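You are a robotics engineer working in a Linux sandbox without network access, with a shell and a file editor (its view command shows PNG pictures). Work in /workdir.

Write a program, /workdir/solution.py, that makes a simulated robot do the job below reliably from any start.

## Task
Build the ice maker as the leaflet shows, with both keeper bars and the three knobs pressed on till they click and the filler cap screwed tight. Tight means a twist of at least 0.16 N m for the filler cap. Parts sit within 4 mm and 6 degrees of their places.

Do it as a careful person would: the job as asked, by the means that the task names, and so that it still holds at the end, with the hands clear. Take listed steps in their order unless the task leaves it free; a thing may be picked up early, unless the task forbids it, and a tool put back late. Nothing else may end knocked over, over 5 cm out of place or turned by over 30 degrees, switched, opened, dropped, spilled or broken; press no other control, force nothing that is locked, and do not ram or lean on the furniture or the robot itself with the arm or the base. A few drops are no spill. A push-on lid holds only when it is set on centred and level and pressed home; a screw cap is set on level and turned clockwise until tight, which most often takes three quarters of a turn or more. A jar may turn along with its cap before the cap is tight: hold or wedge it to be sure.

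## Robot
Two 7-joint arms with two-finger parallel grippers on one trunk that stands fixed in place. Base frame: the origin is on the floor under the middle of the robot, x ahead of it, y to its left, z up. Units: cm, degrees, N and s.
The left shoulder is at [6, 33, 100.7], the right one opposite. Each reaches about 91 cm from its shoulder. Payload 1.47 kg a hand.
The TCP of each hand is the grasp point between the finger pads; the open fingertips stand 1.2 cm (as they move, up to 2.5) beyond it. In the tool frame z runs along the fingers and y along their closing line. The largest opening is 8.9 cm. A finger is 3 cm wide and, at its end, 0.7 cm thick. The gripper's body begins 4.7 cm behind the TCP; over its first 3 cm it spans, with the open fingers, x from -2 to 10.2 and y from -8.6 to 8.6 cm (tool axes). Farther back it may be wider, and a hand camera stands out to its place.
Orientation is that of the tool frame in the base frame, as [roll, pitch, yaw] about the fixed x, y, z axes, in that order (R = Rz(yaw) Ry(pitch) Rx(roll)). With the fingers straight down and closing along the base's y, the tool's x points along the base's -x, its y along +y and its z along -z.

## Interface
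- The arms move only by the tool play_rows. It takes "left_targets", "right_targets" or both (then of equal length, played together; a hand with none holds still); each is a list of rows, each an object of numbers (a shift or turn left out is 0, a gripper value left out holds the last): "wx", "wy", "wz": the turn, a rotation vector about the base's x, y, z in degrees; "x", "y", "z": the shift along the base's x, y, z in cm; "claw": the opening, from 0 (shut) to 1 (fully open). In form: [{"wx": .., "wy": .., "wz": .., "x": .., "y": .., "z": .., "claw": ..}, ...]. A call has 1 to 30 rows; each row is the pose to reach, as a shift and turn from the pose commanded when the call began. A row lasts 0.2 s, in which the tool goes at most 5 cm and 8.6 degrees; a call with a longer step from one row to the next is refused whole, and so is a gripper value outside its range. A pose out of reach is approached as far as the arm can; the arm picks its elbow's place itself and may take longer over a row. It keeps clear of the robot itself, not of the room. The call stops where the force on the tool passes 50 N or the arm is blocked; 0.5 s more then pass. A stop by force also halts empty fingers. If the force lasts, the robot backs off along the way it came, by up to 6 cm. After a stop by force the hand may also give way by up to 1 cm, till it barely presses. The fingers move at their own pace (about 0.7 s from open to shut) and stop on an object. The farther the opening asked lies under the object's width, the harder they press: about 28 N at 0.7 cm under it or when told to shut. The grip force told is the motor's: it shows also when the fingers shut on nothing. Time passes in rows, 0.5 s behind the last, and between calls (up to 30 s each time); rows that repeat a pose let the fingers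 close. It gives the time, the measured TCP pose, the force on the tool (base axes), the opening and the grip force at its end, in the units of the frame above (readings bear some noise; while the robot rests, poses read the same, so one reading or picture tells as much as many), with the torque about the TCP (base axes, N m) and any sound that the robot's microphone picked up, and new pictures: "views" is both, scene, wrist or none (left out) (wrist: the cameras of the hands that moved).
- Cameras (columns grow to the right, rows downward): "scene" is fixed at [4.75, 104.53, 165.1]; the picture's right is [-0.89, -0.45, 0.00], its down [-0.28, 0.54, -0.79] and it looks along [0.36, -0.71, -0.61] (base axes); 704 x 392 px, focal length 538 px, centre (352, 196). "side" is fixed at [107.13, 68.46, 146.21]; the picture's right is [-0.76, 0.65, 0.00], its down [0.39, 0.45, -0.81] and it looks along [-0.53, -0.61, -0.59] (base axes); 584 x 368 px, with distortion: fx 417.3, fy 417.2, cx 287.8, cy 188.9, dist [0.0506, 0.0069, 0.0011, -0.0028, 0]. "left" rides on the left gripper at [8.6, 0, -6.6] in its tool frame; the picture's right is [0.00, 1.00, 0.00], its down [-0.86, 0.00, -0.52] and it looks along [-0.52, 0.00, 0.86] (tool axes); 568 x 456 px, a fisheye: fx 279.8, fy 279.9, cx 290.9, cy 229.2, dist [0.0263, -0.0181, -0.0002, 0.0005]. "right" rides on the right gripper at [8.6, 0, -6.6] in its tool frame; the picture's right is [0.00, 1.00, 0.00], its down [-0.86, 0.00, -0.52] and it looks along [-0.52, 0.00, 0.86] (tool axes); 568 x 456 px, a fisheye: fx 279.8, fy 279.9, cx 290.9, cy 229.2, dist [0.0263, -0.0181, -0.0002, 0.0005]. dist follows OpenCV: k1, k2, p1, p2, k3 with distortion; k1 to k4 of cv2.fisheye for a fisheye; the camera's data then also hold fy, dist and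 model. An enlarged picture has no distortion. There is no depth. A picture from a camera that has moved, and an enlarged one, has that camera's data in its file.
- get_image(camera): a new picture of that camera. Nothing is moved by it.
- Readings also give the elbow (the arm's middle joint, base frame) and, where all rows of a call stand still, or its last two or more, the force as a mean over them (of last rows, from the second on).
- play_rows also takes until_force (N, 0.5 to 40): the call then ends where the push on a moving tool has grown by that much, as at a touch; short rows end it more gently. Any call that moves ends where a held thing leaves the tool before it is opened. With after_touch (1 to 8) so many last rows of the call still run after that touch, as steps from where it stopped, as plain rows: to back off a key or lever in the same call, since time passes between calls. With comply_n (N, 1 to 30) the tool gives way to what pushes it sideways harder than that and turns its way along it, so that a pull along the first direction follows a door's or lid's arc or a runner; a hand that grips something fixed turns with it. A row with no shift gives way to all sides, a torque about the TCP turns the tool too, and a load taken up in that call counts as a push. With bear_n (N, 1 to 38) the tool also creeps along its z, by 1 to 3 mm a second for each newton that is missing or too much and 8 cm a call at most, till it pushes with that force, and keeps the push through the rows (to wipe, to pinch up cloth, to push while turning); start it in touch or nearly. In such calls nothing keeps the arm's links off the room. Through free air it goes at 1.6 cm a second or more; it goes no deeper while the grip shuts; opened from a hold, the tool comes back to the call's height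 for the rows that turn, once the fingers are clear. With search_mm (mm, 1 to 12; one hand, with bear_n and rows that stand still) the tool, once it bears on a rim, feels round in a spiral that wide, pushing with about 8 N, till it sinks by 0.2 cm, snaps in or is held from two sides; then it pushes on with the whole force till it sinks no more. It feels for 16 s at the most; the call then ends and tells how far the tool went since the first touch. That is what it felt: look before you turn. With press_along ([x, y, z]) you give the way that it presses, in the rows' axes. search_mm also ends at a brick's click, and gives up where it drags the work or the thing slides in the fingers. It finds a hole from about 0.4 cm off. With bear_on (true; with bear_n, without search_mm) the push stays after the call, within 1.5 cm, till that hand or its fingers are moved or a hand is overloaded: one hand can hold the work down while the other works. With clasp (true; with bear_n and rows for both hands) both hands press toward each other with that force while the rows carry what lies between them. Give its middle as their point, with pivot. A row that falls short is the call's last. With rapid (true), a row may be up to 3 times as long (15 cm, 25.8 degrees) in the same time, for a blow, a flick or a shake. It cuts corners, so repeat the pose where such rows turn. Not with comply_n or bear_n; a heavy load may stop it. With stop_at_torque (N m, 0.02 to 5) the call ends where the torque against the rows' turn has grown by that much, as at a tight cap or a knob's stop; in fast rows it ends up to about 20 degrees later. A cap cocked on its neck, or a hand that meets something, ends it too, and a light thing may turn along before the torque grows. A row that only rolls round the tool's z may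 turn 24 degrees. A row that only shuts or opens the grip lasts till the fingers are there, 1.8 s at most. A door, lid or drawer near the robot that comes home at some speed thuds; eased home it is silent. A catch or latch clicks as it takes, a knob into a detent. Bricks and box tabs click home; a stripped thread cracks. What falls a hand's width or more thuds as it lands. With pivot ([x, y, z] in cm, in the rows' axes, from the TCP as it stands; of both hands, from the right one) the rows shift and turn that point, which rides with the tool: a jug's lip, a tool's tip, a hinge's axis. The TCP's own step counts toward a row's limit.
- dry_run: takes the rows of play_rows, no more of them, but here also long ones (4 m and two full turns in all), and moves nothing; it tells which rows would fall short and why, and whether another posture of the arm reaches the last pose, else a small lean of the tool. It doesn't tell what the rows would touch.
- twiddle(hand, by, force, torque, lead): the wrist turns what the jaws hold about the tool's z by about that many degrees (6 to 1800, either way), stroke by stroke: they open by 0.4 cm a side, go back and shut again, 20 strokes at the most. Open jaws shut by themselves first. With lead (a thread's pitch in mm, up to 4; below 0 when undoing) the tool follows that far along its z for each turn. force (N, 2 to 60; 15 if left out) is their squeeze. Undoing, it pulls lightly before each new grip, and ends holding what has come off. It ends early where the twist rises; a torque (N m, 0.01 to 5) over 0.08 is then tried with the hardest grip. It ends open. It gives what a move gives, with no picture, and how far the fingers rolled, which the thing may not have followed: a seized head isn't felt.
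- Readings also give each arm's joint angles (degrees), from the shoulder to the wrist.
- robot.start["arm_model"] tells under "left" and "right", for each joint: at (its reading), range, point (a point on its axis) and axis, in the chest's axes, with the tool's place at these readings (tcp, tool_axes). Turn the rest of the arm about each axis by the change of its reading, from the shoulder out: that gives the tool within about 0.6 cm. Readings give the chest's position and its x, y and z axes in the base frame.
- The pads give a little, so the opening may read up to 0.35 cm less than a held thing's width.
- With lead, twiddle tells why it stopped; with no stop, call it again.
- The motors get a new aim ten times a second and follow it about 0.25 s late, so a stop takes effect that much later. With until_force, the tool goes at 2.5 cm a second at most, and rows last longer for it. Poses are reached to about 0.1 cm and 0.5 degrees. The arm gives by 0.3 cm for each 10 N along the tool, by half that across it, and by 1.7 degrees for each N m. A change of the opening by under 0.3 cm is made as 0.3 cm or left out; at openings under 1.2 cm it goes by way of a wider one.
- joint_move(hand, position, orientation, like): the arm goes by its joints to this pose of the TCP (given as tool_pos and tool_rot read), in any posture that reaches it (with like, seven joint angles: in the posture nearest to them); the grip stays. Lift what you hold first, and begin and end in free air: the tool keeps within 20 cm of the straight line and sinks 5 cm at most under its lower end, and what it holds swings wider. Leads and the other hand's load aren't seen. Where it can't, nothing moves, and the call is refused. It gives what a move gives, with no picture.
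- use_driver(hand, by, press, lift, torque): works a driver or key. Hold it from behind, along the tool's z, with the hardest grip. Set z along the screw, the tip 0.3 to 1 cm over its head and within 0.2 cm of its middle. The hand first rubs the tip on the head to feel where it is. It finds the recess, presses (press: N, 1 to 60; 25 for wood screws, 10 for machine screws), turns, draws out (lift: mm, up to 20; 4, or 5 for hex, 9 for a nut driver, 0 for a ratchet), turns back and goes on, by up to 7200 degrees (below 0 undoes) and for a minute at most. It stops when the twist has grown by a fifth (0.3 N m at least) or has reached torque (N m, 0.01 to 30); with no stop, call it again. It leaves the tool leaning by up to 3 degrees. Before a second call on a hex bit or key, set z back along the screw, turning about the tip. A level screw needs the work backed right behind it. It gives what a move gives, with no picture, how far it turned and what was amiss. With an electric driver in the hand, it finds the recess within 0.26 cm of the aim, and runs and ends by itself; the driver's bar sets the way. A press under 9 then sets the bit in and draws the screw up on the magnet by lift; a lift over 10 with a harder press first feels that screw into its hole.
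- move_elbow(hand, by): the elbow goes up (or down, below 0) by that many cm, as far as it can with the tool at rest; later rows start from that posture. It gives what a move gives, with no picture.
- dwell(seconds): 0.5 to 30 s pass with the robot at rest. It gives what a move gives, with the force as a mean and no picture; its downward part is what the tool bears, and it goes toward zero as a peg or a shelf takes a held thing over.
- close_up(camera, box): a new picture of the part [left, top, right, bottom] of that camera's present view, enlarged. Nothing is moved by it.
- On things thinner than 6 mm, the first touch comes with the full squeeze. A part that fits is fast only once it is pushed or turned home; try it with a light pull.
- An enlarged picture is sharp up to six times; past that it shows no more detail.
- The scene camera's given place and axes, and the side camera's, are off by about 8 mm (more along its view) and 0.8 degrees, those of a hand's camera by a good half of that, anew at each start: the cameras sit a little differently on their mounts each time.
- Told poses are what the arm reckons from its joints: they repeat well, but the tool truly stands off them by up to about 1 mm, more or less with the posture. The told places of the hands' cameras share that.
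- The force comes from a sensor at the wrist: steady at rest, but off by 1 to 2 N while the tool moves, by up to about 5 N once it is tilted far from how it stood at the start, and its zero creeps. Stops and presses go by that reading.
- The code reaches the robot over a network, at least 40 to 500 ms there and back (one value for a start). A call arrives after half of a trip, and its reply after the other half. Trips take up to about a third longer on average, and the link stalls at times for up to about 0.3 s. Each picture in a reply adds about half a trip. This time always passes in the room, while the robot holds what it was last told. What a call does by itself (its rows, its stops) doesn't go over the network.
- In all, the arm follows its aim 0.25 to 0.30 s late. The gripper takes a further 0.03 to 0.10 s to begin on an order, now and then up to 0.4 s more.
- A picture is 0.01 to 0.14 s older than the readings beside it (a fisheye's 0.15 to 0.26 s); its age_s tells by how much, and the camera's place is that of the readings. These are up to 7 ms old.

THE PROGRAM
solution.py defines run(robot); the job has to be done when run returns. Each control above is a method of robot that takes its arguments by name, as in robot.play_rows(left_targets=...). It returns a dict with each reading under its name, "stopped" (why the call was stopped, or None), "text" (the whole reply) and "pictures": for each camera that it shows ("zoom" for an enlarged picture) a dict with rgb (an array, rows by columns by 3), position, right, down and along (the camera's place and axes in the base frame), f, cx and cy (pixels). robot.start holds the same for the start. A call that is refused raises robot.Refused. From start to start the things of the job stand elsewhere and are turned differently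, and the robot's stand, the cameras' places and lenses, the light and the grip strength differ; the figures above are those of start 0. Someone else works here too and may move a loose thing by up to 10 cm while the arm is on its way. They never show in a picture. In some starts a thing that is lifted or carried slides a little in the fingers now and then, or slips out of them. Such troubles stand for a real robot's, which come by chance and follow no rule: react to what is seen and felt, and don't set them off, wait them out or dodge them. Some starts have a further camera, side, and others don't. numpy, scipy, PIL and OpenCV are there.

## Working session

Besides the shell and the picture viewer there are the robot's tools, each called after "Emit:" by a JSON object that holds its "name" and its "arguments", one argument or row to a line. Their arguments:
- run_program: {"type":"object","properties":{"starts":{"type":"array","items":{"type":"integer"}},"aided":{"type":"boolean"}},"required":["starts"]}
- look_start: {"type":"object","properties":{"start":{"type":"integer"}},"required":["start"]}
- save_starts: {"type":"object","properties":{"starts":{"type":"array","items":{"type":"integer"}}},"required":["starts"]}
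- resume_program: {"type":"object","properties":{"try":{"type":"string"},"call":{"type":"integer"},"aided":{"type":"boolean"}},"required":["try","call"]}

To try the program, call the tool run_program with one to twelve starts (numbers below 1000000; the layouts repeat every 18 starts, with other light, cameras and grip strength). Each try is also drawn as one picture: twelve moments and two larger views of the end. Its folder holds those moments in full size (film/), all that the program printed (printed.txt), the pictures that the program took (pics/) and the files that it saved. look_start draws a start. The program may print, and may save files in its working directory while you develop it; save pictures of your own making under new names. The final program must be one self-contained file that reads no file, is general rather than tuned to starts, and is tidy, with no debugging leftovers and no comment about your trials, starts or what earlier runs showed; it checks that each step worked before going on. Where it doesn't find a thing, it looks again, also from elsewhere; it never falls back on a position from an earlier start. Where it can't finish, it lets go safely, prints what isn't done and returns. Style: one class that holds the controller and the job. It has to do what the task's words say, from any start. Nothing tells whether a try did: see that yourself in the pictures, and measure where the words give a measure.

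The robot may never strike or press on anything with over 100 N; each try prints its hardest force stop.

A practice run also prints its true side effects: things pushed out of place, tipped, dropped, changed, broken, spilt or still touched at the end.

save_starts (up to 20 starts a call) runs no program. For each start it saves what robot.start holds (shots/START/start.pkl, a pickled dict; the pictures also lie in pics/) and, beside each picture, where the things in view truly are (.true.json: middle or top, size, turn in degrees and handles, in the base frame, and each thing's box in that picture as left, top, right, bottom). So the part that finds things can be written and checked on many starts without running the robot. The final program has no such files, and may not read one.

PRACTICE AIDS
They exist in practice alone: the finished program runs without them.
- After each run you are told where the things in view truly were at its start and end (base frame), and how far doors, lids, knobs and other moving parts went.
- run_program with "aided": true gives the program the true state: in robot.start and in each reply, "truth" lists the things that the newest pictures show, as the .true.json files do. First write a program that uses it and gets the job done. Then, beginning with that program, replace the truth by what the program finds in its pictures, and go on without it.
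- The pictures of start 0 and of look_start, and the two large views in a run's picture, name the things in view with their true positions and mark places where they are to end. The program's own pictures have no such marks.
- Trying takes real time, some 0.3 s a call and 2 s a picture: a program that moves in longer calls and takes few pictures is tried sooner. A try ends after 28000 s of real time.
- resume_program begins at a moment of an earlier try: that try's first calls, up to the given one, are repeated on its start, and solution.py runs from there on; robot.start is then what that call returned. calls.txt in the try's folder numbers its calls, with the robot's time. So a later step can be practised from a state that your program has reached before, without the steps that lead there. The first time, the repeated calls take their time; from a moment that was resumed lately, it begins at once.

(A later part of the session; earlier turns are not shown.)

```bash
cd /workdir && sed -n 420,866p p3_job.py
```

```text
        now, later = self.room_map(self.bare & ~taken), self.room_map(self.bare | taken)
        best, places = None, vec(*wish, self.table) + rectangle(-2, 14, -16, 16)
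        for turn in (0, -8, 8, -16, 16):
            spin = pose(turn=Z * (yaw + turn))
            under = self.room_at(now, places[:, None] + carried(spin, rectangle(-10.6, 10.6, -7, 7)))
            ahead = self.room_at(later, places[:, None]
                                 + carried(spin, rectangle(-10.2, 10.2, -7 - front, -7)))
            cost = 20 * np.maximum(0, 1.5 - under) + 3 * np.maximum(0, 1.5 - ahead) \
                + abs(places[:, :2] - wish) @ (0.5, 0.1) + abs(turn) / 8
            if best is None or cost.min() < best[0]:
                best = cost.min(), under[cost.argmin()], shifted(spin, places[cost.argmin()])
        if best[1] < 0.4:
            raise RuntimeError("no room for the frame")
        return best[2]

    def faces_right(self, views):
        """Whether the drawer opening is on the side it is taken to be: the table shows through."""
        flipped, votes = self.frame @ pose(turn=Z * 180), 0
        for view in views:
            for sign, m, other in ((1, self.frame, flipped), (-1, flipped, self.frame)):
                points = carried(m, rectangle(-8, 8, -11, -8))
                through = in_sight(view, points, [(FRAME.shape.solids, m, 0.4)]) \
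                    & hidden(carried(inv(other), points), carried(inv(other), view.camera[:3, 3]),
                             FRAME.shape.solids[1:2], 0)
                votes += sign * (self.shows_table(view, points) - 0.3)[through].sum()
        return votes >= 0

    def survey(self):
        """Finds the frame, the free table round it and the loose parts."""
        views = []
        for x, y in ((52, 8), (62, 0), (44, 16), (56, 28), (48, -10)):
            views.append(self.overview("left", x, y))
            frames = self.spot(views[-1], FRAME, 1)
            if frames and frames[0].score > 1:
                break
        else:
            raise RuntimeError("the frame is not to be seen")
        self.frame = levelled(frames[0].pose, self.table)
        self.wood = 0.62 * np.percentile(blueness(views[0].image), 15)
        self.chart(views[0])
        self.edge = self.grid[0, np.argmax(self.bare.sum(0) > 16), 0]
        views.append(self.overview("left", self.edge + 16, self.frame[1, 3] - 14))
        views.append(self.overview("left", self.edge + 22, 34))
        for view in views:
            self.chart(view)
        self.bare |= ~self.seen & self.covered(self.frame, 18, 14) | self.covered(self.frame, 11.6, 8)
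        if not self.faces_right(views):
            self.frame = self.frame @ pose(turn=Z * 180)
        for kind in (DRAWER, COVER):
            self.take_note(views[-1], kind)

    # ------------------------------------------------------------------------ handling

    def plan_grip(self, part, lying, goal):
        """The part's pose (of those that are alike) and a grip that reaches both it and the goal."""
        obstacles = [(thing.part.shape.solids, thing.pose) for thing in self.loose]
        if part is not FRAME and norm((lying - self.frame)[:2, 3]) > 11:
            obstacles.append((FRAME_BULK, self.frame))
        outline = hand_outline(part.opening, part.width)
        shoulder = ARMS[part.hand].shoulder
        options = []
        for start in (lying @ pose(turn=Z * yaw) for yaw in part.twins):
            for grip in part.grips:
                room = min([clearance(carried(inv(m) @ start @ grip, outline), solids)
                            for solids, m in obstacles] + [0.8])
                twist = sum(angle_between(m[:2, 0], (m[:3, 3] - shoulder)[:2])
                            for m in (start @ grip, goal @ grip))
                options.append((twist / 100 + angle_between(grip[:3, 2], -Z) / 8 - 6 * room,
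                                start, grip))
        for _, start, grip in sorted(options, key=lambda option: option[0]):
            if self.reaches(part.hand, *(shifted(m @ grip, Z * 7) for m in (start, goal))):
                return start, grip
        raise RuntimeError("no grip reaches")

    def examine(self, part, guess, goal):
        """Measures a loose part from close by. Returns its pose and the grip, or None."""
        lying, grip = self.plan_grip(part, guess, goal)
        for _ in range(3):
            grasp = lying @ grip
            view = self.hover(part, lying, grasp)
            found = self.measure(view, part, lying, [] if part is FRAME else self.in_the_way())
            if not found or found.agreement < 0.6 or (found.key is not None and found.key < 0.4):
                return None
            lying, grip = self.plan_grip(part, found.pose, goal)
            distance, angle = gap(grasp, lying @ grip)
            if distance < 2.5 and angle < 35:
                break
        return lying, grip

    def locate(self, part, goal, near):
        """Finds a loose part: where it was noted, or else by looking round, first near a place."""
        views = None
        while True:
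            known = [thing for thing in self.loose if thing.part is part]
            if known:
                thing = min(known, key=lambda t: norm((t.pose - self.frame)[:2, 3]) - 30 * t.score)
                self.loose = [other for other in self.loose if other is not thing]
                found = self.examine(part, thing.pose, goal)
                if found:
                    return found
                near = thing.pose[:3, 3]
                if views is not None:
                    continue
            views = views or self.sweep(part.hand, near)
            view = next(views, None)
            if view is None:
                raise RuntimeError("it is not to be seen")
            self.take_note(view, part)

    def grasp(self, part, lying, grip):
        hand, goal = part.hand, lying @ grip
        above = goal @ pose(-5 * Z)
        self.fly(hand, above, part.opening)
        self.way_out = hand, above
        self.go(hand, goal, until_force=5)
        self.set_opening(hand, 0)
        if abs(self.opening(hand) - part.width) > 0.3:
            raise RuntimeError("the grip missed")
        self.held = Record(part=part, pose=inv(self.tool(hand)) @ lying, source=lying)
        self.way_out = None

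    def holds(self):
        return self.held is not None and \
            abs(self.opening(self.held.part.hand) - self.held.part.width) < 0.3

    def held_pose(self):
        return self.tool(self.held.part.hand) @ self.held.pose

    def move_held(self, goal, **options):
        """Moves the held part straight to a pose; tells whether something stopped it."""
        stopped = self.move(self.held.part.hand, goal @ inv(self.held.pose), **options)
        if not self.holds():
            raise RuntimeError("it slipped out")
        return stopped

    def carry(self, goal, height):
        """Lifts the held part to this height and takes it over the goal, turning the way that
        the wrist allows."""
        hand, to_tool = self.held.part.hand, inv(self.held.pose)
        start = raised_to(self.held_pose(), self.table + height)
        end, angles = self.within_reach(hand, raised_to(goal, self.table + height) @ to_tool)
        end = end @ self.held.pose
        spin = yaw_of(end @ inv(start))
        wrist_axis = self.chain(hand, angles)[1][6]
        roll = (angles[6] - self.state[f"{hand}_joint angles"][6]) * np.sign(wrist_axis[2])
        spin += 360 * round((roll - spin) / 360)
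        shares = np.linspace(0, 1, 5 + int(abs(spin) / 20))
        path = [spun(between(start, spun(end, -spin), share), spin * share) @ to_tool
                for share in shares]
        path[0] = self.within_reach(hand, path[0])[0]
        for m in path[1:-1]:
            outward = (m[:3, 3] - ARMS[hand].shoulder) * (1, 1, 0)
            m[:3, 3] += unit(outward) * max(0, 32 - norm(outward))
        self.go(hand, *path, pace=2.5)

    def aim(self, seat):
        """Holds the part just off its seat, with both measured in one picture."""
        part = self.held.part
        for _ in range(4):
            if self.move_held(self.aim_pose(seat), until_force=6):
                raise RuntimeError("something is in the way")
            self.way_out = part.hand, self.tool(part.hand)
            both = np.r_[extent(part, self.held_pose()), extent(part, self.frame @ seat)]
            view = self.look(part.hand, both, 2 if part.is_long else 4.5)
            self.measure_held(view)
            hides_frame = part is DRAWER
            if not hides_frame and not self.track(view, [(part.shape, self.held_pose())]):
                raise RuntimeError("the frame is not where it was")
            distance, angle = gap(self.held_pose(), self.aim_pose(seat))
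            if distance < 0.7 and angle < 3:
                return
        raise RuntimeError("the aim does not settle")

    def aim_pose(self, seat):
        part, m = self.held.part, self.frame @ seat
        shift = part.back * away_from_camera(m @ inv(self.held.pose))
        if part is BAR:
            shift = (self.frame - m)[:3, 3] * (0.4, 0.4, 0)
        return shifted(m @ pose(part.aim), shift)

    def measure_held(self, view):
        """Updates how the held part sits between the pads, along which it can slide and turn."""
        best = favoured(*(fit(view, self.held.part.shape, self.held_pose(),
                              (slide, 0.04, slide, 0.5, turn, 0.4), axes=view.tool @ pose(2 * Z))
                          for slide, turn in ((0.05, 1), (0.25, 3), (0.7, 10))))
        if best is None or best.agreement < 0.5:
            raise RuntimeError("it does not sit in the fingers as it should")
        self.held.pose = inv(view.tool) @ best.pose

    def lower(self, goal, force=4):
        """Lets the held part down on a pose; returns how far above it the part came to rest."""
        self.settle(self.held.part.hand, shifted(goal, Z * 2.2) @ inv(self.held.pose))
        self.move_held(shifted(goal, -0.4 * Z), pace=0.25, until_force=force)
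        return (self.held_pose() - goal)[2, 3]

    def let_go(self, retreat=5 * Z):
        part, self.held, self.way_out = self.held.part, None, None
        self.set_opening(part.hand, part.opening)
        self.move(part.hand, shifted(self.tool(part.hand), retreat))

    def press_home(self, hand, direction, way):
        """Presses with the shut fingers on a part that is `way` ahead; tells whether it clicked."""
        start, before = self.tool(hand), self.clicks
        self.way_out = hand, start
        self.set_opening(hand, 0)
        for force in PRESS_FORCES:
            self.move(hand, shifted(start, (way + 0.15 * force) * direction), pace=0.25,
                      until_force=force)
            self.move(hand, start, pace=0.7)
            if self.clicks > before:
                break
        self.way_out = None
        return self.clicks > before

    def put_back(self):
        held = self.held
        self.carry(held.source, 14)
        self.move_held(shifted(held.source, 5 * Z))
        self.move_held(shifted(held.source, -1.0 * Z), pace=0.5, until_force=4)
        self.let_go()
        self.loose.append(Record(part=held.part, pose=held.source, score=1))

    def recover(self, hand, keep):
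        """Backs off after a setback. A part still held is put back unless it is to be kept."""
        if not self.holds():
            self.held = None
            self.set_opening(hand, min(FULL_OPENING, self.opening(hand) + 1.5))
        way_out, self.way_out = self.way_out, None
        if way_out:
            self.move(*way_out, pace=1)
        if self.held and not keep:
            self.put_back()

    def attempts(self, hand, what, step, count=6):
        """Tries a step until it goes through."""
        for attempt in range(count):
            try:
                if attempt:
                    self.recover(hand, keep=attempt % 2)
                    if not self.held:
                        self.find_frame(hand)
                return step()
            except (RuntimeError, self.robot.Refused) as trouble:
                print(f"{what}: {trouble}")
        raise RuntimeError(f"{what} failed {count} times")

    def check_seat(self, part, seat, grip):
        """Looks whether a part that was let go sits in its place; if not, notes it as loose."""
        view = self.hover(part, self.frame @ seat, self.frame @ seat @ grip)
        self.track(view, [(part.shape, self.frame @ seat)])
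        found = favoured(*(fit(view, part.shape, self.frame @ seat, (shift,) * 3 + (turn,) * 3,
                               self.in_the_way()) for shift, turn in ((0.12, 1), (0.5, 4))))
        if found and found.agreement > 0.5:
            distance, angle = gap(found.pose, self.frame @ seat)
            if distance < 0.33 and angle < (3 if part.is_long else 5):
                return
            self.loose.append(Record(part=part, pose=found.pose, score=2))
        raise RuntimeError("it does not sit in its place")

    def install(self, part, seat, insert):
        """Fetches a part and has `insert` put it in its seat and check it."""
        near = vec(self.edge + 20, -20 if part.hand == "right" else 35)

        def step():
            if not self.held:
                self.grasp(part, *self.locate(part, self.frame @ seat @ pose(part.aim), near))
            goal = self.aim_pose(seat)
            if gap(self.held_pose(), goal)[0] > 6:
                self.carry(goal, 9 if part in (KNOB, DRAWER) else 14)
            self.aim(seat)
            insert(seat, inv(self.held.pose))

        self.attempts(part.hand, part.name, step)
        self.built.append((part, seat))

    # ------------------------------------------------------------------------ the steps

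    def move_frame(self, goal):
        """Lifts the frame by a rail and sets it down at the goal."""
        def step():
            if not self.held:
                found = self.examine(FRAME, self.frame, goal)
                if not found:
                    raise RuntimeError("it is not where it was")
                self.frame = found[0]
                self.grasp(FRAME, *found)
            room = self.room_map(self.bare)
            swept = [carried(between(self.frame, goal, share), rectangle(-10.6, 10.6, -8, 7))
                     for share in np.linspace(0, 1, 12)]
            turns_far = gap(self.frame, goal)[1] > 120
            self.carry(goal, 1.5 if self.room_at(room, np.concatenate(swept)) > 0.5
                       and not turns_far else 6)
            self.frame = levelled(self.held_pose(), self.table)
            self.lower(goal, 5)
            self.frame = goal
            self.let_go()

        self.attempts("left", "moving the frame", step)

    def stand_frame_for_drawer(self):
        """Turns the frame's opening toward the robot, with room for the drawer in front of it."""
        for _ in range(3):
            self.move_frame(self.free_place(-90, (max(55, self.edge + 20), 8), 14))
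            views = self.attempts("left", "calibrating", lambda: self.calibrate(
                "left", ((180, 31), (270, 5), (90, 45), (20, 0))))
            if self.faces_right(views):
                return
            self.frame = self.frame @ pose(turn=Z * 180)
        raise RuntimeError("the frame's opening is not to be seen")

    def insert_drawer(self, seat, _):
        """Leads the drawer in as far as the hand can follow it, then pushes it home."""
        self.settle("left", self.frame @ seat @ pose((0, -14.4, 0.25)) @ inv(self.held.pose))
        self.move_held(self.frame @ seat @ pose((0, -9.5, 0.25)), pace=0.5, until_force=5)
        self.move_held(self.frame @ seat @ pose((0, -9.5, -0.3)), pace=0.2, until_force=3)
        self.let_go()
        self.push_drawer_home("left")

    def push_drawer_home(self, hand):
        """Pushes with the open fingers beside the handle until the drawer is seen to be home."""
        def pusher(depth):
            return self.frame @ downward((0, -8.7 - depth, 3.3), 270, 35)

        for _ in range(5):
            self.fly(hand, shifted(pusher(9), 13 * Z), FULL_OPENING)
            view = self.look(hand, np.r_[extent(FRAME, self.frame),
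                                         extent(DRAWER, self.frame @ pose(-10 * Y))], 1)
            if not self.track(view, spread=1.2):
                self.find_frame(hand)
                continue
            guesses = [self.frame @ pose((0, -depth, 0.5 - depth / 30), X * depth / 5)
                       for depth in range(0, 15, 2)]
            found = best_of(fit(view, DRAWER.shape, m, (0.15, 0.7, 0.1, 1, 0.3, 1.5),
                                self.in_the_way(), m) for m in guesses)
            if not found or found.agreement < 0.5:
                break
            depth = -(inv(self.frame) @ found.pose)[1, 3]
            if depth < 0.25:
                return
            if depth > 12.6:
                self.loose.append(Record(part=DRAWER, pose=found.pose, score=2))
                break
            self.go(hand, shifted(pusher(depth + 2), 5 * Z))
            self.way_out = hand, self.tool(hand)
            self.go(hand, pusher(depth + 2), until_force=5)
            self.move(hand, pusher(-0.6), pace=0.4, rest=3, until_force=6)
            self.way_out = None
            self.go(hand, pusher(2.5), shifted(pusher(3), 6 * Z))
        raise RuntimeError("it is not in the frame")

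    def stand_frame_for_parts(self):
        """Turns the frame's front to the right, so that one hand can back what the other presses."""
        self.move_frame(self.free_place(0, (self.edge + 14, -4), 7.5))
        self.park("left")
        self.attempts("right", "calibrating", lambda: self.calibrate(
            "right", ((180, 31), (90, 5), (270, 45), (270, 0))))
        self.attempts("right", DRAWER.name, lambda: self.push_drawer_home("right"), 2)
        view = self.overview("right", self.edge + 22, -22)
        for kind in (TRAY, BAR, KNOB, STRAINER, CAP):
            self.take_note(view, kind)

    def insert_resting(self, seat, grip):
        """Sets down a part that only lies in its seat, feeling for the seat if it rests high."""
        part = self.held.part
        if self.lower(self.frame @ seat) > 0.3:
            self.move(part.hand, rest=6, bear_n=8, search_mm=3, press_along=[0, 0, -1])
            if (self.held_pose() - self.frame @ seat)[2, 3] > 0.4:
                raise RuntimeError("it rests too high")
        self.let_go()
        self.check_seat(part, seat, grip)

    def insert_bar(self, seat, _):
        before = self.clicks
        if self.lower(self.frame @ seat) > 0.45:
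            raise RuntimeError("the holes missed the pegs")
        self.let_go(1.8 * Z)
        if not self.press_home("right", -Z, 1) and self.clicks == before:
            self.loose.append(Record(part=BAR, pose=self.frame @ seat, score=2))
            raise RuntimeError("no click")

    def insert_knob(self, seat, grip):
        """Sets a knob on its shaft and presses it home while the left hand backs the frame."""
        inward = self.frame[:3, 1]
        brace = self.frame @ downward((0.9 * seat[0, 3], 9.3, 9.2), 270, -20)
        self.fly("left", shifted(brace, 2.5 * inward), 4)
        self.move("left", brace, pace=0.5, until_force=3)
        try:
            self.settle("right", self.frame @ seat @ pose(-2.2 * Y) @ grip)
            self.move_held(self.frame @ seat @ pose(0.5 * Y), pace=0.25, until_force=7)
            if (inv(self.frame @ seat) @ self.held_pose())[1, 3] < -1.1:
                raise RuntimeError("the bore missed the shaft")
            self.let_go((grip[1, 3] + 3.1) * -inward)
            self.press_home("right", inward, 0.8)
        finally:
            self.move("left", shifted(brace, 3 * inward))
        self.check_seat(KNOB, seat, grip)

    def insert_cap(self, seat, grip):
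        """Sets the cap on and turns it down in strokes, pressing so that the frame stays."""
        if self.lower(self.frame @ seat) > 1.1:
            raise RuntimeError("it rests too high")
        start = self.tool("right")
        for _ in range(8):
            tool = self.tool("right")
            stopped = self.move("right", spun(tool, -116), spin=4, rest=0, bear_n=10,
                                stop_at_torque=CAP_TORQUE)
            if stopped:
                break
            self.set_opening("right", 6.5)
            back = pose(self.tool("right")[:3, 3] - start[:3, 3]) @ start
            self.go("right", back, spin=20)
            self.settle("right", back)
            self.set_opening("right", 0)
        else:
            raise RuntimeError("it does not get tight")
        self.let_go()
        self.check_seat(CAP, seat, grip)

    def build(self):
        self.survey()
        self.stand_frame_for_drawer()
        self.install(DRAWER, SEATS[DRAWER.name][0], self.insert_drawer)
        self.stand_frame_for_parts()
        for kind, insert in ((TRAY, self.insert_resting), (BAR, self.insert_bar),
                             (KNOB, self.insert_knob), (COVER, self.insert_resting),
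                             (STRAINER, self.insert_resting), (CAP, self.insert_cap)):
            self.park("left" if kind.hand == "right" else "right")
            for seat in SEATS[kind.name]:
                self.install(kind, seat, insert)

    def run(self):
        def lay_down():
            if self.held:
                self.recover(self.held.part.hand, keep=False)

        for stage in (self.build, lay_down, lambda: self.park("right"), lambda: self.park("left")):
            try:
                stage()
            except (RuntimeError, self.robot.Refused) as trouble:
                print(f"Stopped: {trouble}")
        undone = [kind.name for kind in (DRAWER, TRAY, BAR, KNOB, COVER, STRAINER, CAP)
                  if self.missing(kind)]
        print("Not done: " + ", ".join(undone) if undone else "The ice maker is built.")


def run(robot):
    IceMakerJob(robot).run()
```

```bash
cd /workdir && cat p1_geometry.py
```

```text
"""Builds the ice maker: drawer, trays, keeper bars, knobs, cover, strainer and filler cap.

Every part has an edge model, which is searched for and fitted in the pictures of the hand
cameras. Poses are 4x4 matrices; units are cm, degrees and N.
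"""
from types import SimpleNamespace as Record

import cv2
import numpy as np
from scipy.optimize import least_squares
from scipy.spatial.transform import Rotation

# ---------------------------------------------------------------------------- geometry

X, Y, Z = np.eye(3)
inv = np.linalg.inv
norm = np.linalg.norm


def vec(*values):
    return np.array(values, float)


def unit(v):
    return v / np.maximum(norm(v, axis=-1, keepdims=True), 1e-9)


def pose(place=(0, 0, 0), turn=(0, 0, 0)):
    """The pose (or stack of poses) with this place and rotation vector."""
    place, turn = np.broadcast_arrays(np.array(place, float), np.array(turn, float))
    m = np.zeros(place.shape[:-1] + (4, 4))
    m[..., :3, :3] = Rotation.from_rotvec(turn.copy(), degrees=True).as_matrix()
    m[..., :3, 3] = place
    m[..., 3, 3] = 1
    return m


def turn_of(m):
    return Rotation.from_matrix(m[:3, :3]).as_rotvec(degrees=True)


def yaw_of(m):
    return np.degrees(np.arctan2(m[1, 0], m[0, 0]))


def angle_between(u, v):
    return np.degrees(np.arccos(np.clip(unit(u) @ unit(v), -1, 1)))


def carried(m, points):
    return np.asarray(points, float) @ m[:3, :3].T + m[:3, 3]


def shifted(m, shift):
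    return pose(shift) @ m


def raised_to(m, height):
    return shifted(m, Z * max(0, height - m[2, 3]))


def levelled(m, height=None):
    return pose((*m[:2, 3], m[2, 3] if height is None else height), Z * yaw_of(m))


def spun(m, yaw):
    """The pose turned about the upright through its own place."""
    return pose(m[:3, 3], Z * yaw) @ shifted(m, -m[:3, 3])


def gap(a, b):
    """Distance and angle between two poses."""
    return norm(a[:3, 3] - b[:3, 3]), norm(turn_of(b @ inv(a)))


def between(a, b, share):
    m = pose(turn=turn_of(b @ inv(a)) * share) @ a
    m[:3, 3] = a[:3, 3] + (b[:3, 3] - a[:3, 3]) * share
    return m


def downward(place, heading, lean=0):
    """A tool pose, fingers down, with the camera looking toward `heading`.

    A positive lean tips the fingers toward the side that the camera rides on.
    """
    return pose(place, Z * heading) @ pose(turn=Y * (180 + lean))


def swivel(joints):
    """How far (radians) the elbow is swung from upright round the line from shoulder to wrist."""
    along = unit(joints[4] - joints[0])
    up, elbow = unit(Z - along * along[2]), joints[3] - joints[0]
    return np.arctan2(elbow @ np.cross(up, along), elbow @ up)


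# ---------------------------------------------------------------------------- part models
# An edge point is a row (place, tangent, bulge). With a bulge it stands for the outline of a
# rod of that radius round the place. A solid is a convex set of rows (normal, offset).

def line(a, b, bulge=0.0, pitch=0.25):
    a, b = vec(*a), vec(*b)
    n = max(1, int(norm(b - a) / pitch + 0.4))
    places = a + (b - a) * ((np.arange(n) + 0.5) / n)[:, None]
    return np.c_[places, np.tile(unit(b - a), (n, 1)), np.full(n, bulge)]


def rod(a, b, radius, pitch=0.25):
    return np.r_[line(a, b, radius, pitch), line(a, b, -radius, pitch)]


def ring(centre, radius, axis=Z, n=32):
    u = unit(np.cross(axis, X if abs(axis[0]) < 0.5 else Y))
    v = np.cross(axis, u)
    a = (np.arange(n)[:, None] + 0.5) * 2 * np.pi / n
    return np.c_[vec(*centre) + radius * (np.cos(a) * u + np.sin(a) * v),
                 np.cos(a) * v - np.sin(a) * u, np.zeros(n)]


def rim(hx, hy, z, corner, bulges=(0,)):
    """The four sides of a level rectangle, short of its corners. A bulge above 0 is outward."""
    sides = [((s * hx, s * (corner - hy), z), (s * hx, s * (hy - corner), z)) for s in (-1, 1)]
    sides += [((s * (hx - corner), s * hy, z), (s * (corner - hx), s * hy, z)) for s in (-1, 1)]
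    return np.concatenate([line(a, b, bulge) for a, b in sides for bulge in bulges])


def box(x0, x1, y0, y1, z0, z1):
    corners = vec((x0, y0, z0), (x1, y1, z1))
    return np.c_[np.r_[np.eye(3), -np.eye(3)], np.r_[corners.max(0), -corners.min(0)]]


def drum(a, b, radius):
    a, b = vec(*a), vec(*b)
    axis = unit(b - a)
    normals = ring((0, 0, 0), 1, axis, 16)[:, :3]
    return np.r_[np.c_[normals, normals @ a + 0.98 * radius],
                 [np.r_[axis, axis @ b], np.r_[-axis, -axis @ a]]]


def model(edges, solids, colour, marks, key=(), halo=0.0):
    """`marks` are points that show the colour, and `halo` is a distance from the middle at which
    it does not show. `key` edges tell which way round a part lies."""
    rows = np.concatenate([*edges, *key])
    is_key = np.arange(len(rows)) >= sum(len(e) for e in edges)
    return Record(edges=rows, key=is_key, solids=solids, colour=colour, halo=halo,
                  marks=np.concatenate(marks)[:, :3])


def frame_model():
    """Origin under the middle; the drawer opening faces -y."""
    edges, marks = [], []
    solids = [box(-10.6, 10.6, -6.2, 7, 0, 0.5), box(-10.6, 10.6, 6.6, 7, 0, 7.9)]
    for s in (-1, 1):
        solids += [box(s * 10.2, s * 10.6, -7, 7, 0, 12),
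                   box(-10.6, 10.6, s * 5.6, s * 7, 5.4, 7.9)]
        edges += [line((s * x, -6.8, z), (s * x, 6.8, z))
                  for x, z in ((10.6, 12), (10.2, 12), (10.6, 0))]
        edges += [line((-10.2, s * 5.6, 5.4), (10.2, s * 5.6, 5.4)),
                  line((-10.6, s * 7, 0), (10.6, s * 7, 0))]
        marks += [line((-9, s * 6.3, 7), (9, s * 6.3, 7), pitch=2)]
        for t in (-1, 1):
            edges += [line((s * 10.6, t * 7, 0.2), (s * 10.6, t * 7, 11.7)),
                      line((s * 10.2, t * 7, 9.5), (s * 10.2, t * 7, 11.7)),
                      rod((t * 3.3, s * 6.3, 9.3), (t * 3.3, s * 6.3, 9.85), 0.3, 0.15)]
            for a, b in ((0.68, 5.92), (7.28, 10.2)):
                solids.append(box(t * a, t * b, s * 5.6, s * 7, 7.9, 9.2))
                edges += [line((t * (a + 0.1), s * y, 9.2), (t * (b - 0.1), s * y, 9.2))
                          for y in (5.6, 7)]
            for x in (-6.6, 0, 6.6):
                edges.append(line((x + t * 0.68, s * 5.7, 9.2), (x + t * 0.68, s * 6.9, 9.2)))
                edges += [line((x + t * 0.43, s * y, 8.1), (x + t * 0.43, s * y, 8.9))
                          for y in (5.6, 7)]
    edges.append(line((-10.2, -7, 5.4), (10.2, -7, 5.4)))
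    return model(edges, solids, "plain", marks)


def drawer_model():
    """Origin under the middle of the bin; the handle is at -y."""
    handle = [rod((s * 2.39, -7.89, 1.6), (s * 2.39, -7.89, 2.7), 0.1) for s in (-1, 1)]
    for z in (1.4, 2.95):
        handle.append(rod((-2.1, -7.89, z), (2.1, -7.89, z), 0.1))
        handle += [rod((s * 2.39, -7.6, z), (s * 2.39, -6.75, z), 0.1) for s in (-1, 1)]
    solids = [box(-2.49, 2.49, -7.89, -6.6, 1.4, 2.95), box(-2.39, 2.39, -7.99, -6.6, 1.4, 2.95),
              box(-2.39, 2.39, -7.89, -6.6, 1.3, 3.05)]
    edges = [rim(9.98, 6.59, 4.35, 0.8), rim(9.7, 6.31, 4.3, 0.5), rim(9.72, 6.37, 0.23, 0.8)]
    return model(edges, solids, "blue", [line((-2, -7.4, 2.6), (2, -7.4, 2.6), pitch=0.5)], handle)


def tray_model():
    """Origin under the middle of the cups; the long shaft points to -y."""
    lip = rim(2.715, 5.22, 2.12, 0.7, (0.095, -0.095))
    edges = [lip[abs(lip[:, 0]) > 0.8], rim(2.35, 4.8, 0.05, 0.6, (0.1,)),
             rod((0, -7, 1.77), (0, -5.75, 1.77), 0.4), rod((0, 5.75, 1.77), (0, 6.8, 1.77), 0.4),
             ring((0, 6.92, 1.77), 0.37, Y, 10), rod((0, -2.2, 3.32), (0, 2.2, 3.32), 0.21)]
    for s in (-1, 1):
        edges += [rod((0, s * 2.3, 2.35), (0, s * 2.3, 3.15), 0.21),
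                  rod((0, s * 2.8, 1.98), (0, s * 4.8, 1.98), 0.21),
                  ring((0, s * 5.42, 1.77), 0.68, Y, 12)]
        edges += [rod((s * 0.45, y, 1.95), (s * 2.2, y, 1.95), 0.13) for y in (-2.6, 0, 2.6)]
    key = [rod((0, -9, 1.77), (0, -7.3, 1.77), 0.4), ring((0, -9.18, 1.77), 0.37, Y, 10)]
    solids = [box(-2.5, 2.5, -4.9, 4.9, 0.1, 1), box(-2.63, 2.63, -5.13, 5.13, 1, 1.76),
              box(-0.17, 0.17, -2.4, 2.4, 0, 3.36), box(-0.17, 0.17, -5.3, 5.3, 0, 2),
              drum((0, -9.18, 1.77), (0, -5.3, 1.77), 0.4),
              drum((0, 5.3, 1.77), (0, 6.92, 1.77), 0.4)]
    marks = [line((x, -4, 1.5), (x, 4, 1.5), pitch=2) for x in (-1.5, 1.5)]
    marks.append(line((0, -9, 1.77), (0, -7.2, 1.77), pitch=0.4))
    return model(edges, solids, "blue", marks, key)


def bar_model():
    """Origin under the middle; the bar runs along x and its holes along z."""
    edges = [rim(10.02, 0.72, z, 0.15) for z in (0.05, 1.18)]
    edges += [line((x, y, 0.1), (x, y, 1.1)) for x in (-10.02, 10.02) for y in (-0.72, 0.72)]
    return model(edges, [box(-10.02, 10.02, -0.72, 0.72, 0.05, 1.18)], "plain",
                 [line((-9.6, 0, 0.8), (9.6, 0, 0.8), pitch=2.2)],
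                 [ring((x, 0, 1.18), 0.32, Z, 12) for x in (-3.3, 3.3)])


def knob_model():
    """Origin in the middle; the bore opens toward +y."""
    edges = [rod((0, -0.6, 0), (0, 0.9, 0), 1.38, 0.12), ring((0, -0.9, 0), 1.38, Y),
             ring((0, -1.1, 0), 1.18, Y), ring((0, 1.11, 0), 1.37, Y)]
    solids = [drum((0, -0.9, 0), (0, 1.11, 0), 1.38), drum((0, -1.1, 0), (0, 1.1, 0), 1.17)]
    return model(edges, solids, "blue", [ring((0, y, 0), 0.7, Y, 4) for y in (-0.5, 0.5)],
                 [ring((0, 1.11, 0), 0.61, Y, 16)], halo=2.2)


def cover_model():
    """Origin in the middle of the skirt's lower edge."""
    edges = [rim(10.73, 7.13, 1.8, 0.6, (0.285,)), rim(11, 7.4, 0, 0.7),
             rod((0, 0, 2.3), (0, 0, 3.7), 2.1), ring((0, 0, 4), 2.09)]
    solids = [box(-11, 11, -7.4, 7.4, 0, 1.8), box(-10.73, 10.73, -7.13, 7.13, 0, 2.08),
              drum((0, 0, 2), (0, 0, 4), 2.09)]
    return model(edges, solids, "plain", [ring((0, 0, 2), 5.5, Z, 10)], [ring((0, 0, 4), 1.64)])


def strainer_model():
    """Origin under the basket; the stem points up."""
    edges = [ring((0, 0, 1.73), 1.97), ring((0, 0, 1.73), 1.34), ring((0, 0, 0), 1.35),
             rod((0, 0, 0.2), (0, 0, 1.4), 1.38, 0.2)]
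    key = [rod((0, 0, 1.8), (0, 0, 2.8), 0.51, 0.15), ring((0, 0, 3), 0.43, Z, 14)]
    solids = [drum((0, 0, 1.5), (0, 0, 1.73), 1.97), drum((0, 0, 0), (0, 0, 1.73), 1.36),
              drum((0, 0, 1.73), (0, 0, 3), 0.48)]
    return model(edges, solids, "green", [ring((0, 0, 1.7), 1.65, Z, 10)], key)


def cap_model():
    """Origin in the middle of the open end."""
    edges = [rod((0, 0, 0.3), (0, 0, 2.6), 2.5, 0.15), ring((0, 0, 0), 2.5, Z, 48),
             ring((0, 0, 2.86), 2.5, Z, 48), ring((0, 0, 3.08), 2.31, Z, 48)]
    solids = [drum((0, 0, 0), (0, 0, 2.86), 2.5), drum((0, 0, 0), (0, 0, 3.08), 2.31)]
    return model(edges, solids, "blue", [ring((0, 0, 2.5), 1.8, Z, 10)], halo=3.6)


def joined(members, fillers=()):
    """One model from (model, pose) pairs; the first gives the colour, and fillers only hide."""
    edges = [np.c_[carried(m, member.edges[:, :3]), member.edges[:, 3:6] @ m[:3, :3].T,
                   member.edges[:, 6]] for member, m in members]
    solids = []
    for member, m in [*members, *fillers]:
        for solid in member.solids:
            normals = solid[:, :3] @ m[:3, :3].T
            solids.append(np.c_[normals, solid[:, 3] + normals @ m[:3, 3]])
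    first, m = members[0]
    return model(edges, solids, first.colour, [carried(m, first.marks)])


# ---------------------------------------------------------------------------- the hand

FULL_OPENING = 8.9
CAMERA_MOUNT = pose((8.6, 0, -6.6), Y * -31.1) @ pose(turn=Z * 90)


def fingertip(opening):
    """How far the fingertips stand beyond the TCP."""
    return 2.5 - 1.3 * (opening / FULL_OPENING) ** 2.5


def hand_solids(opening):
    """What hides things from the hand's own camera, in tool axes."""
    half, tip = opening / 2, fingertip(opening)
    solids = [box(-2, 2.6, -4.5, 4.5, -9, -4.7)]
    for s in (-1, 1):
        solids += [box(-1.5, 1.5, s * half, s * (half + 1.2), -3, tip),
                   box(-1.8, 1.8, s * half, s * (half + 2.8), -5, tip - 2.8)]
    return solids


def hand_outline(opening, closed):
    """Points round the hand, in tool axes, that have to stay clear while it grips."""
    tip = fingertip(closed)
    return vec(*[(x, s * y, z) for s in (-1, 1)
                 for y, z, xs in ((opening / 2, tip, (-1.5, 0, 1.5)),
                                  (opening / 2 + 0.8, tip, (-1.5, 0, 1.5)),
                                  (opening / 2 + 1.3, tip - 2, (-1.5, 1.5)),
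                                  (opening / 2 + 2.6, -2, (-1.8, 1.8)),
                                  (6.6 + opening / 4.5, -4.7, (-2, 0, 2)),
                                  (4.5, -4.7, (-2, 2, 5)), (2.5, -4.7, (6, 8, 10.2)),
                                  (2.5, -7, (11.5,)))
                 for x in xs])


def clearance(points, solids):
    return min((points @ s[:, :3].T - s[:, 3]).max(1).min() for s in solids)
```

```bash
cd /workdir && cat p2_vision.py
```

```text
# ---------------------------------------------------------------------------- vision

BINS = 8  # edge directions told apart; one more map holds a colour


def make_view(picture, tool, mount, opening):
    image = cv2.GaussianBlur(picture["rgb"].astype(np.float32), (0, 0), 0.7)
    grain = np.median(contrast(image[:, 1:] - image[:, :-1], image[:, 1:]))
    return Record(image=image, f=picture["f"], centre=vec(picture["cx"], picture["cy"]),
                  tool=tool, camera=tool @ mount, opening=opening,
                  faint=max(0.006, 1.2 * grain))


def project(view, points):
    local = (points - view.camera[:3, 3]) @ view.camera[:3, :3]
    return view.centre + view.f * local[..., :2] / np.maximum(local[..., 2:], 1e-3)


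def sample(image, pixels):
    pixels = pixels.astype(np.float32)
    return cv2.remap(image, pixels[..., 0], pixels[..., 1], cv2.INTER_LINEAR,
                     borderMode=cv2.BORDER_REPLICATE)


def contrast(change, colour):
    return norm(change, axis=-1) / (norm(colour, axis=-1) + 60)


def blueness(image):
    return (image[..., 2] - image[..., 0]) / (image[..., 2] + image[..., 0] + 10)


def has_colour(image, colour):
    """How well each pixel shows the colour, from 0 to 1."""
    red, green, blue = np.moveaxis(image, -1, 0)
    if colour == "blue":
        level = (blueness(image) - 0.1) / 0.1
    elif colour == "green":
        level = ((green - np.maximum(red, blue)) / (green + 10) - 0.08) / 0.1
    else:
        level = (0.24 - abs(blueness(image))) / 0.08
    return np.clip(level, 0, 1)


def feature_maps(image, colour):
    """Edge strength by direction of the edge's normal, and the colour, each from 0 to 1."""
    gx, gy = cv2.Sobel(image, -1, 1, 0) / 8, cv2.Sobel(image, -1, 0, 1) / 8
    u = cv2.GaussianBlur((gx * gx - gy * gy).sum(2), (0, 0), 0.7)
    v = cv2.GaussianBlur((2 * gx * gy).sum(2), (0, 0), 0.7)
    size = np.hypot(u, v) + 1e-6
    strength = size / (norm(image, axis=2) + 60) ** 2
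    strength = strength / (strength + 0.02 ** 2)
    maps = [strength * np.clip((u * np.cos(a) + v * np.sin(a)) / size, 0, 1) ** 2
            for a in np.arange(BINS) * 2 * np.pi / BINS]
    return np.array(maps + [has_colour(image, colour)], np.float32)


def direction_bin(tangent):
    normal = np.arctan2(tangent[..., 0], -tangent[..., 1])
    return np.round(normal * BINS / np.pi).astype(int) % BINS


def widened(maps, radius):
    """The maps made tolerant of a shift by this many pixels."""
    radius = max(1, round(radius))
    disc = cv2.getStructuringElement(cv2.MORPH_ELLIPSE, (2 * radius + 1,) * 2)
    edges = [cv2.GaussianBlur(cv2.dilate(m, disc), (0, 0), 0.7 * radius) for m in maps[:BINS]]
    return np.array(edges + [cv2.GaussianBlur(maps[BINS], (0, 0), 0.7 * radius)])


def hidden(points, eye, solids, grow):
    """Which points have one of the solids, grown by that much, between them and the eye."""
    out = np.zeros(len(points), bool)
    for solid in solids:
        room = solid[:, 3] + grow - points @ solid[:, :3].T
        rate = (eye - points) @ solid[:, :3].T
        t = room / np.where(abs(rate) < 1e-9, 1e-9, rate)
        enter = np.where(rate < 0, t, 0).max(1)
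        out |= enter < np.where(rate >= 0, t, 1).min(1).clip(None, 1)
    return out


def in_sight(view, points, blockers):
    """Which points are in the picture and not behind the hand or a (solids, pose, grow)."""
    eye = view.camera[:3, 3]
    pixels = project(view, points)
    seen = ((pixels > 4) & (pixels < vec(*view.image.shape[1::-1]) - 5)).all(1)
    for solids, m, grow in [(hand_solids(view.opening), view.tool, 0.25), *blockers]:
        back = inv(m)
        seen[seen] = ~hidden(carried(back, points[seen]), carried(back, eye), solids, grow)
    return seen


def outline(edges, m, eye):
    """Places and tangents of a model's edge points as they show from the eye."""
    places, tangents, bulge = carried(m, edges[:, :3]), edges[:, 3:6] @ m[:3, :3].T, edges[:, 6:]
    toward = eye - places
    toward -= tangents * (toward * tangents).sum(1, keepdims=True)
    distance = norm(toward, axis=1, keepdims=True) + 1e-9
    toward /= distance
    sine = np.clip(bulge / distance, -0.9, 0.9)
    offset = np.cross(tangents, toward) * np.sqrt(1 - sine ** 2) + toward * sine
    return places + bulge * offset, tangents


def visible_edges(view, shape, m, others):
    eye = view.camera[:3, 3]
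    places, tangents = outline(shape.edges, m, eye)
    blockers = [(shape.solids, m, -0.04)] + [(o.solids, at, 0.05) for o, at in others]
    across = abs((unit(places - eye) * tangents).sum(1)) < 0.93
    return np.flatnonzero(across & in_sight(view, places, blockers))


def visible_marks(view, shape, m, others):
    marks = carried(m, shape.marks)
    return marks[in_sight(view, marks, [(o.solids, at, 0.05) for o, at in others])]


def nearest_edges(view, places, tangents, reach):
    """For each model point its normal in the picture, the offset of the edge along that normal
    (pixels, within reach) and that edge's strength."""
    pixels = project(view, places)
    along = unit(project(view, places + 0.01 * tangents) - pixels)
    normals = along[:, ::-1] * (-1, 1)
    offsets = np.arange(-reach - 1, reach + 1.01, 0.5)
    rays = pixels[:, None] + offsets[None, :, None] * normals[:, None]
    profile = sum(sample(view.image, rays + k * along[:, None]) for k in (-1.5, 0, 1.5)) / 3
    slope = contrast(profile[:, 2:] - profile[:, :-2], profile[:, 1:-1])
    before, here, after = slope[:, :-2], slope[:, 1:-1], slope[:, 2:]
    strength = np.clip(here / view.faint - 1, 0, None)
    strength = strength / (strength + 4) * ((here > before) & (here >= after))
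    offsets = offsets[2:-2]
    best = np.arange(len(places)), (strength * np.exp(-1.4 * (offsets / reach) ** 2)).argmax(1)
    a, b, c = before[best], here[best], after[best]
    fine = 0.25 * np.clip((a - c) / np.minimum(a - 2 * b + c, -1e-9), -1, 1)
    return normals, offsets[best[1]] + fine, strength[best]


def pixel_size(view, m):
    """Centimetres to a pixel at a pose's place."""
    return max(6, (m[:3, 3] - view.camera[:3, 3]) @ view.camera[:3, 2]) / view.f


def displaced(guess, axes, offset):
    """The guess (or a stack) shifted along and turned about these axes by six numbers."""
    return axes @ pose(offset[..., :3], offset[..., 3:]) @ inv(axes) @ guess


def rough_offsets(view, shape, guess, spread, axes, others):
    """A few likely offsets from the guess, by a random search that narrows in rounds."""
    index = visible_edges(view, shape, guess, others)
    if len(index) < 12:
        return []
    random = np.random.default_rng(0)
    places, tangents = outline(shape.edges[random.permutation(index)[:140]], guess,
                               view.camera[:3, 3])
    layer = direction_bin(project(view, places + 0.01 * tangents) - project(view, places))
    marks = visible_marks(view, shape, guess, others)
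    weights = np.r_[np.full(len(places), 1 / len(places)),
                    np.full(len(marks), 0.3 / max(1, len(marks)))]
    layer = np.r_[layer, np.full(len(marks), BINS)]
    points = carried(inv(guess), np.r_[places, marks])
    half = cv2.resize(view.image, None, fx=0.5, fy=0.5, interpolation=cv2.INTER_AREA)
    maps = feature_maps(half, shape.colour)
    lever = np.sqrt((norm(places - axes[:3, 3], axis=1) ** 2).mean())
    per_cm = np.repeat([1, np.degrees(1 / lever)], 3)

    def scores(offsets, tolerant):
        poses = displaced(guess, axes, offsets)
        moved = points @ poses[:, :3, :3].transpose(0, 2, 1) + poses[:, None, :3, 3]
        pixels = np.clip(project(view, moved) / 2 + 0.25, 0, vec(*half.shape[1::-1]) - 1)
        columns, rows = np.moveaxis(pixels.astype(int), -1, 0)
        prior = 0.01 * ((offsets / spread) ** 2).sum(1)
        return tolerant[layer, rows, columns] @ weights - prior

    offsets = random.normal(size=(3000, 6)) * spread
    offsets[0] = 0
    for tolerance in (0.2, 0.12, 0.06):
        tolerant = widened(maps, tolerance / pixel_size(view, guess) / 2)
        for _ in range(2):
            best = offsets[np.argsort(-scores(offsets, tolerant))[:40]]
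            step = np.minimum(0.5 * spread, tolerance * per_cm)
            children = np.repeat(best, 20, axis=0) + random.normal(size=(800, 6)) * step
            offsets = np.r_[best, children]
    kept = []
    for offset in best:
        if all(norm((offset - other) / per_cm) > 0.25 for other in kept):
            kept.append(offset)
    return kept[:3]


def polish(view, shape, guess, spread, axes, others, offset):
    """Least-squares fit of the model's edges to the picture's, and how well they then agree."""
    eye = view.camera[:3, 3]
    size = pixel_size(view, guess)
    slack = max(1.1, 0.04 / size)
    for step, reach in enumerate(np.array([5, 4, 3, 2.5, 2, 2, 2]) * slack):
        m = displaced(guess, axes, offset)
        if step % 3 == 0:
            index = visible_edges(view, shape, m, others)
            if len(index) < 12:
                return None
        places, tangents = outline(shape.edges[index], m, eye)
        normals, miss, strength = nearest_edges(view, places, tangents, round(reach))
        pixels = project(view, places)
        pull = np.stack([((project(view, places + 1e-4 * e) - pixels) * normals).sum(1) / 1e-4
                         for e in np.eye(3)], 1)
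        twist = np.radians(np.cross(places - carried(axes, offset[:3]), pull))
        jacobian = np.c_[pull @ axes[:3, :3], twist @ axes[:3, :3]]
        weight = strength / (1 + (miss / (0.3 * reach)) ** 2)
        weight *= min(1, 40 / (weight.sum() + 1e-9)) / (0.5 * slack) ** 2
        certainty = jacobian.T @ (jacobian * weight[:, None])
        offset = offset + np.linalg.solve(certainty + np.diag(spread ** -2),
                                          jacobian.T @ (weight * miss) - offset / spread ** 2)
    m = displaced(guess, axes, offset)
    agrees = (abs(miss) < slack) & (strength > 0.08)
    key = agrees[shape.key[index]].mean() if shape.key[index].sum() > 5 else None
    marks = visible_marks(view, shape, m, others)
    tint = has_colour(sample(view.image, project(view, marks)[None]), shape.colour).mean() \
        if len(marks) else 1.0
    if shape.halo:
        middle = carried(m, shape.marks.mean(0))
        halo = project(view, ring(middle, shape.halo, unit(eye - middle), 12)[:, :3])
        tint -= has_colour(sample(view.image, halo[None]), shape.colour).mean()
    return Record(pose=m, offset=offset, agreement=agrees.mean(), count=len(index), tint=tint,
                  key=key, certainty=certainty,
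                  score=agrees.sum() / (len(index) + 10) + 0.3 * tint + 0.1 * (key or 0)
                  - 0.005 * ((offset / spread) ** 2).sum())


def best_of(fits):
    return max(filter(None, fits), key=lambda found: found.score, default=None)


def favoured(*fits):
    """The first of the fits, unless a later one is clearly better."""
    best = None
    for found in filter(None, fits):
        if best is None or found.score > best.score + 0.05:
            best = found
    return best


def fit(view, shape, guess, spread, others=(), axes=None):
    """The best fit of a model near a guess, or None if too little of it is in sight.

    `spread` tells how far off the guess may be: three shifts along and three turns about `axes`
    (the base's axes at the guess's place unless given). `others` are (model, pose) in the way.
    """
    axes = pose(guess[:3, 3]) if axes is None else axes
    spread = vec(*spread)

    def best_from(offsets):
        return best_of(polish(view, shape, guess, spread, axes, others, o) for o in offsets)

    best = best_from(rough_offsets(view, shape, guess, spread, axes, others))
    if best is None or not 0.4 < best.agreement < 0.9:
        return best
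    nudges = np.diag(np.minimum(spread, 0.12))[np.argsort(-spread[:3], kind="stable")[:2]]
    return best_of([best, best_from(best.offset + np.r_[nudges, -nudges])])


def table_grid(centre, radius, height, cell):
    """Points of a level square grid: rows run along y and columns along x."""
    steps = np.arange(-radius, radius, cell)
    x, y = np.meshgrid(centre[0] + steps, centre[1] + steps)
    return np.dstack([x, y, np.full_like(x, height)])


def scan(view, shape, rest, centre, radius, yaws, count):
    """The likeliest poses of a part that lies as `rest` does, at any place and of these yaws.

    The picture is laid out flat at each height at which the model has level edges, and the
    model's points are summed there for all places at once.
    """
    cell, margin = 0.25, 56
    places, tangents = outline(shape.edges, rest, rest[:3, 3] + Z * 60)
    back = inv(rest)
    usable = ~hidden(carried(back, places), carried(back, rest[:3, 3] + Z * 60), shape.solids,
                     -0.04) & (abs(tangents[:, 2]) < 0.7)
    index = np.random.default_rng(0).permutation(np.flatnonzero(usable))[:110]
    marks = carried(rest, shape.marks)
    points = np.r_[places[index], marks] - rest[:3, 3] * (1, 1, 0)
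    weights = np.r_[np.full(len(index), 1 / len(index)), np.full(len(marks), 0.4 / len(marks))]
    if shape.halo:
        points = np.r_[points, ring(points[len(index):].mean(0), shape.halo, Z, 12)[:, :3]]
        weights = np.r_[weights, np.full(12, -0.05)]
    heights = np.round(points[:, 2])
    maps = {}
    for height in np.unique(heights):
        grid = table_grid(centre, radius, points[heights == height, 2].mean(), cell / 2)
        pixels = project(view, grid)
        inside = ((pixels > 0) & (pixels < view.image.shape[1::-1])).all(2)
        layers = widened(feature_maps(sample(view.image, pixels), shape.colour), 1) * inside
        maps[height] = np.pad(layers[:, ::2, ::2], ((0, 0), (margin,) * 2, (margin,) * 2))
    grid = grid[::2, ::2]
    n = len(grid)
    best, best_yaw = np.zeros((n, n), np.float32), np.zeros((n, n))
    for yaw in yaws:
        spin = pose(turn=Z * yaw)
        cells = np.round(carried(spin, points)[:, :2] / cell).astype(int) + margin
        layers = np.r_[direction_bin(carried(spin, tangents[index])),
                       np.full(len(points) - len(index), BINS)]
        total = np.zeros((n, n), np.float32)
        for (column, row), height, layer, weight in zip(cells, heights, layers, weights):
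            cv2.scaleAdd(maps[height][layer, row:row + n, column:column + n], weight, total, total)
        best_yaw[total > best] = yaw
        best = np.maximum(best, total)
    peaks = np.argwhere((best == cv2.dilate(best, np.ones((13, 13)))) & (best > 0.5))
    peaks = sorted(map(tuple, peaks), key=lambda peak: -best[peak])[:count]
    level = shifted(rest, rest[:3, 3] * (-1, -1, 0))
    return [pose(grid[peak] * (1, 1, 0), Z * best_yaw[peak]) @ level for peak in peaks]


def distinct(things, apart):
    """The records by falling score, without those that lie this near to a better one."""
    kept = []
    for thing in sorted(things, key=lambda t: -t.score):
        if all(norm((thing.pose - other.pose)[:2, 3]) > apart for other in kept):
            kept.append(thing)
    return kept
```

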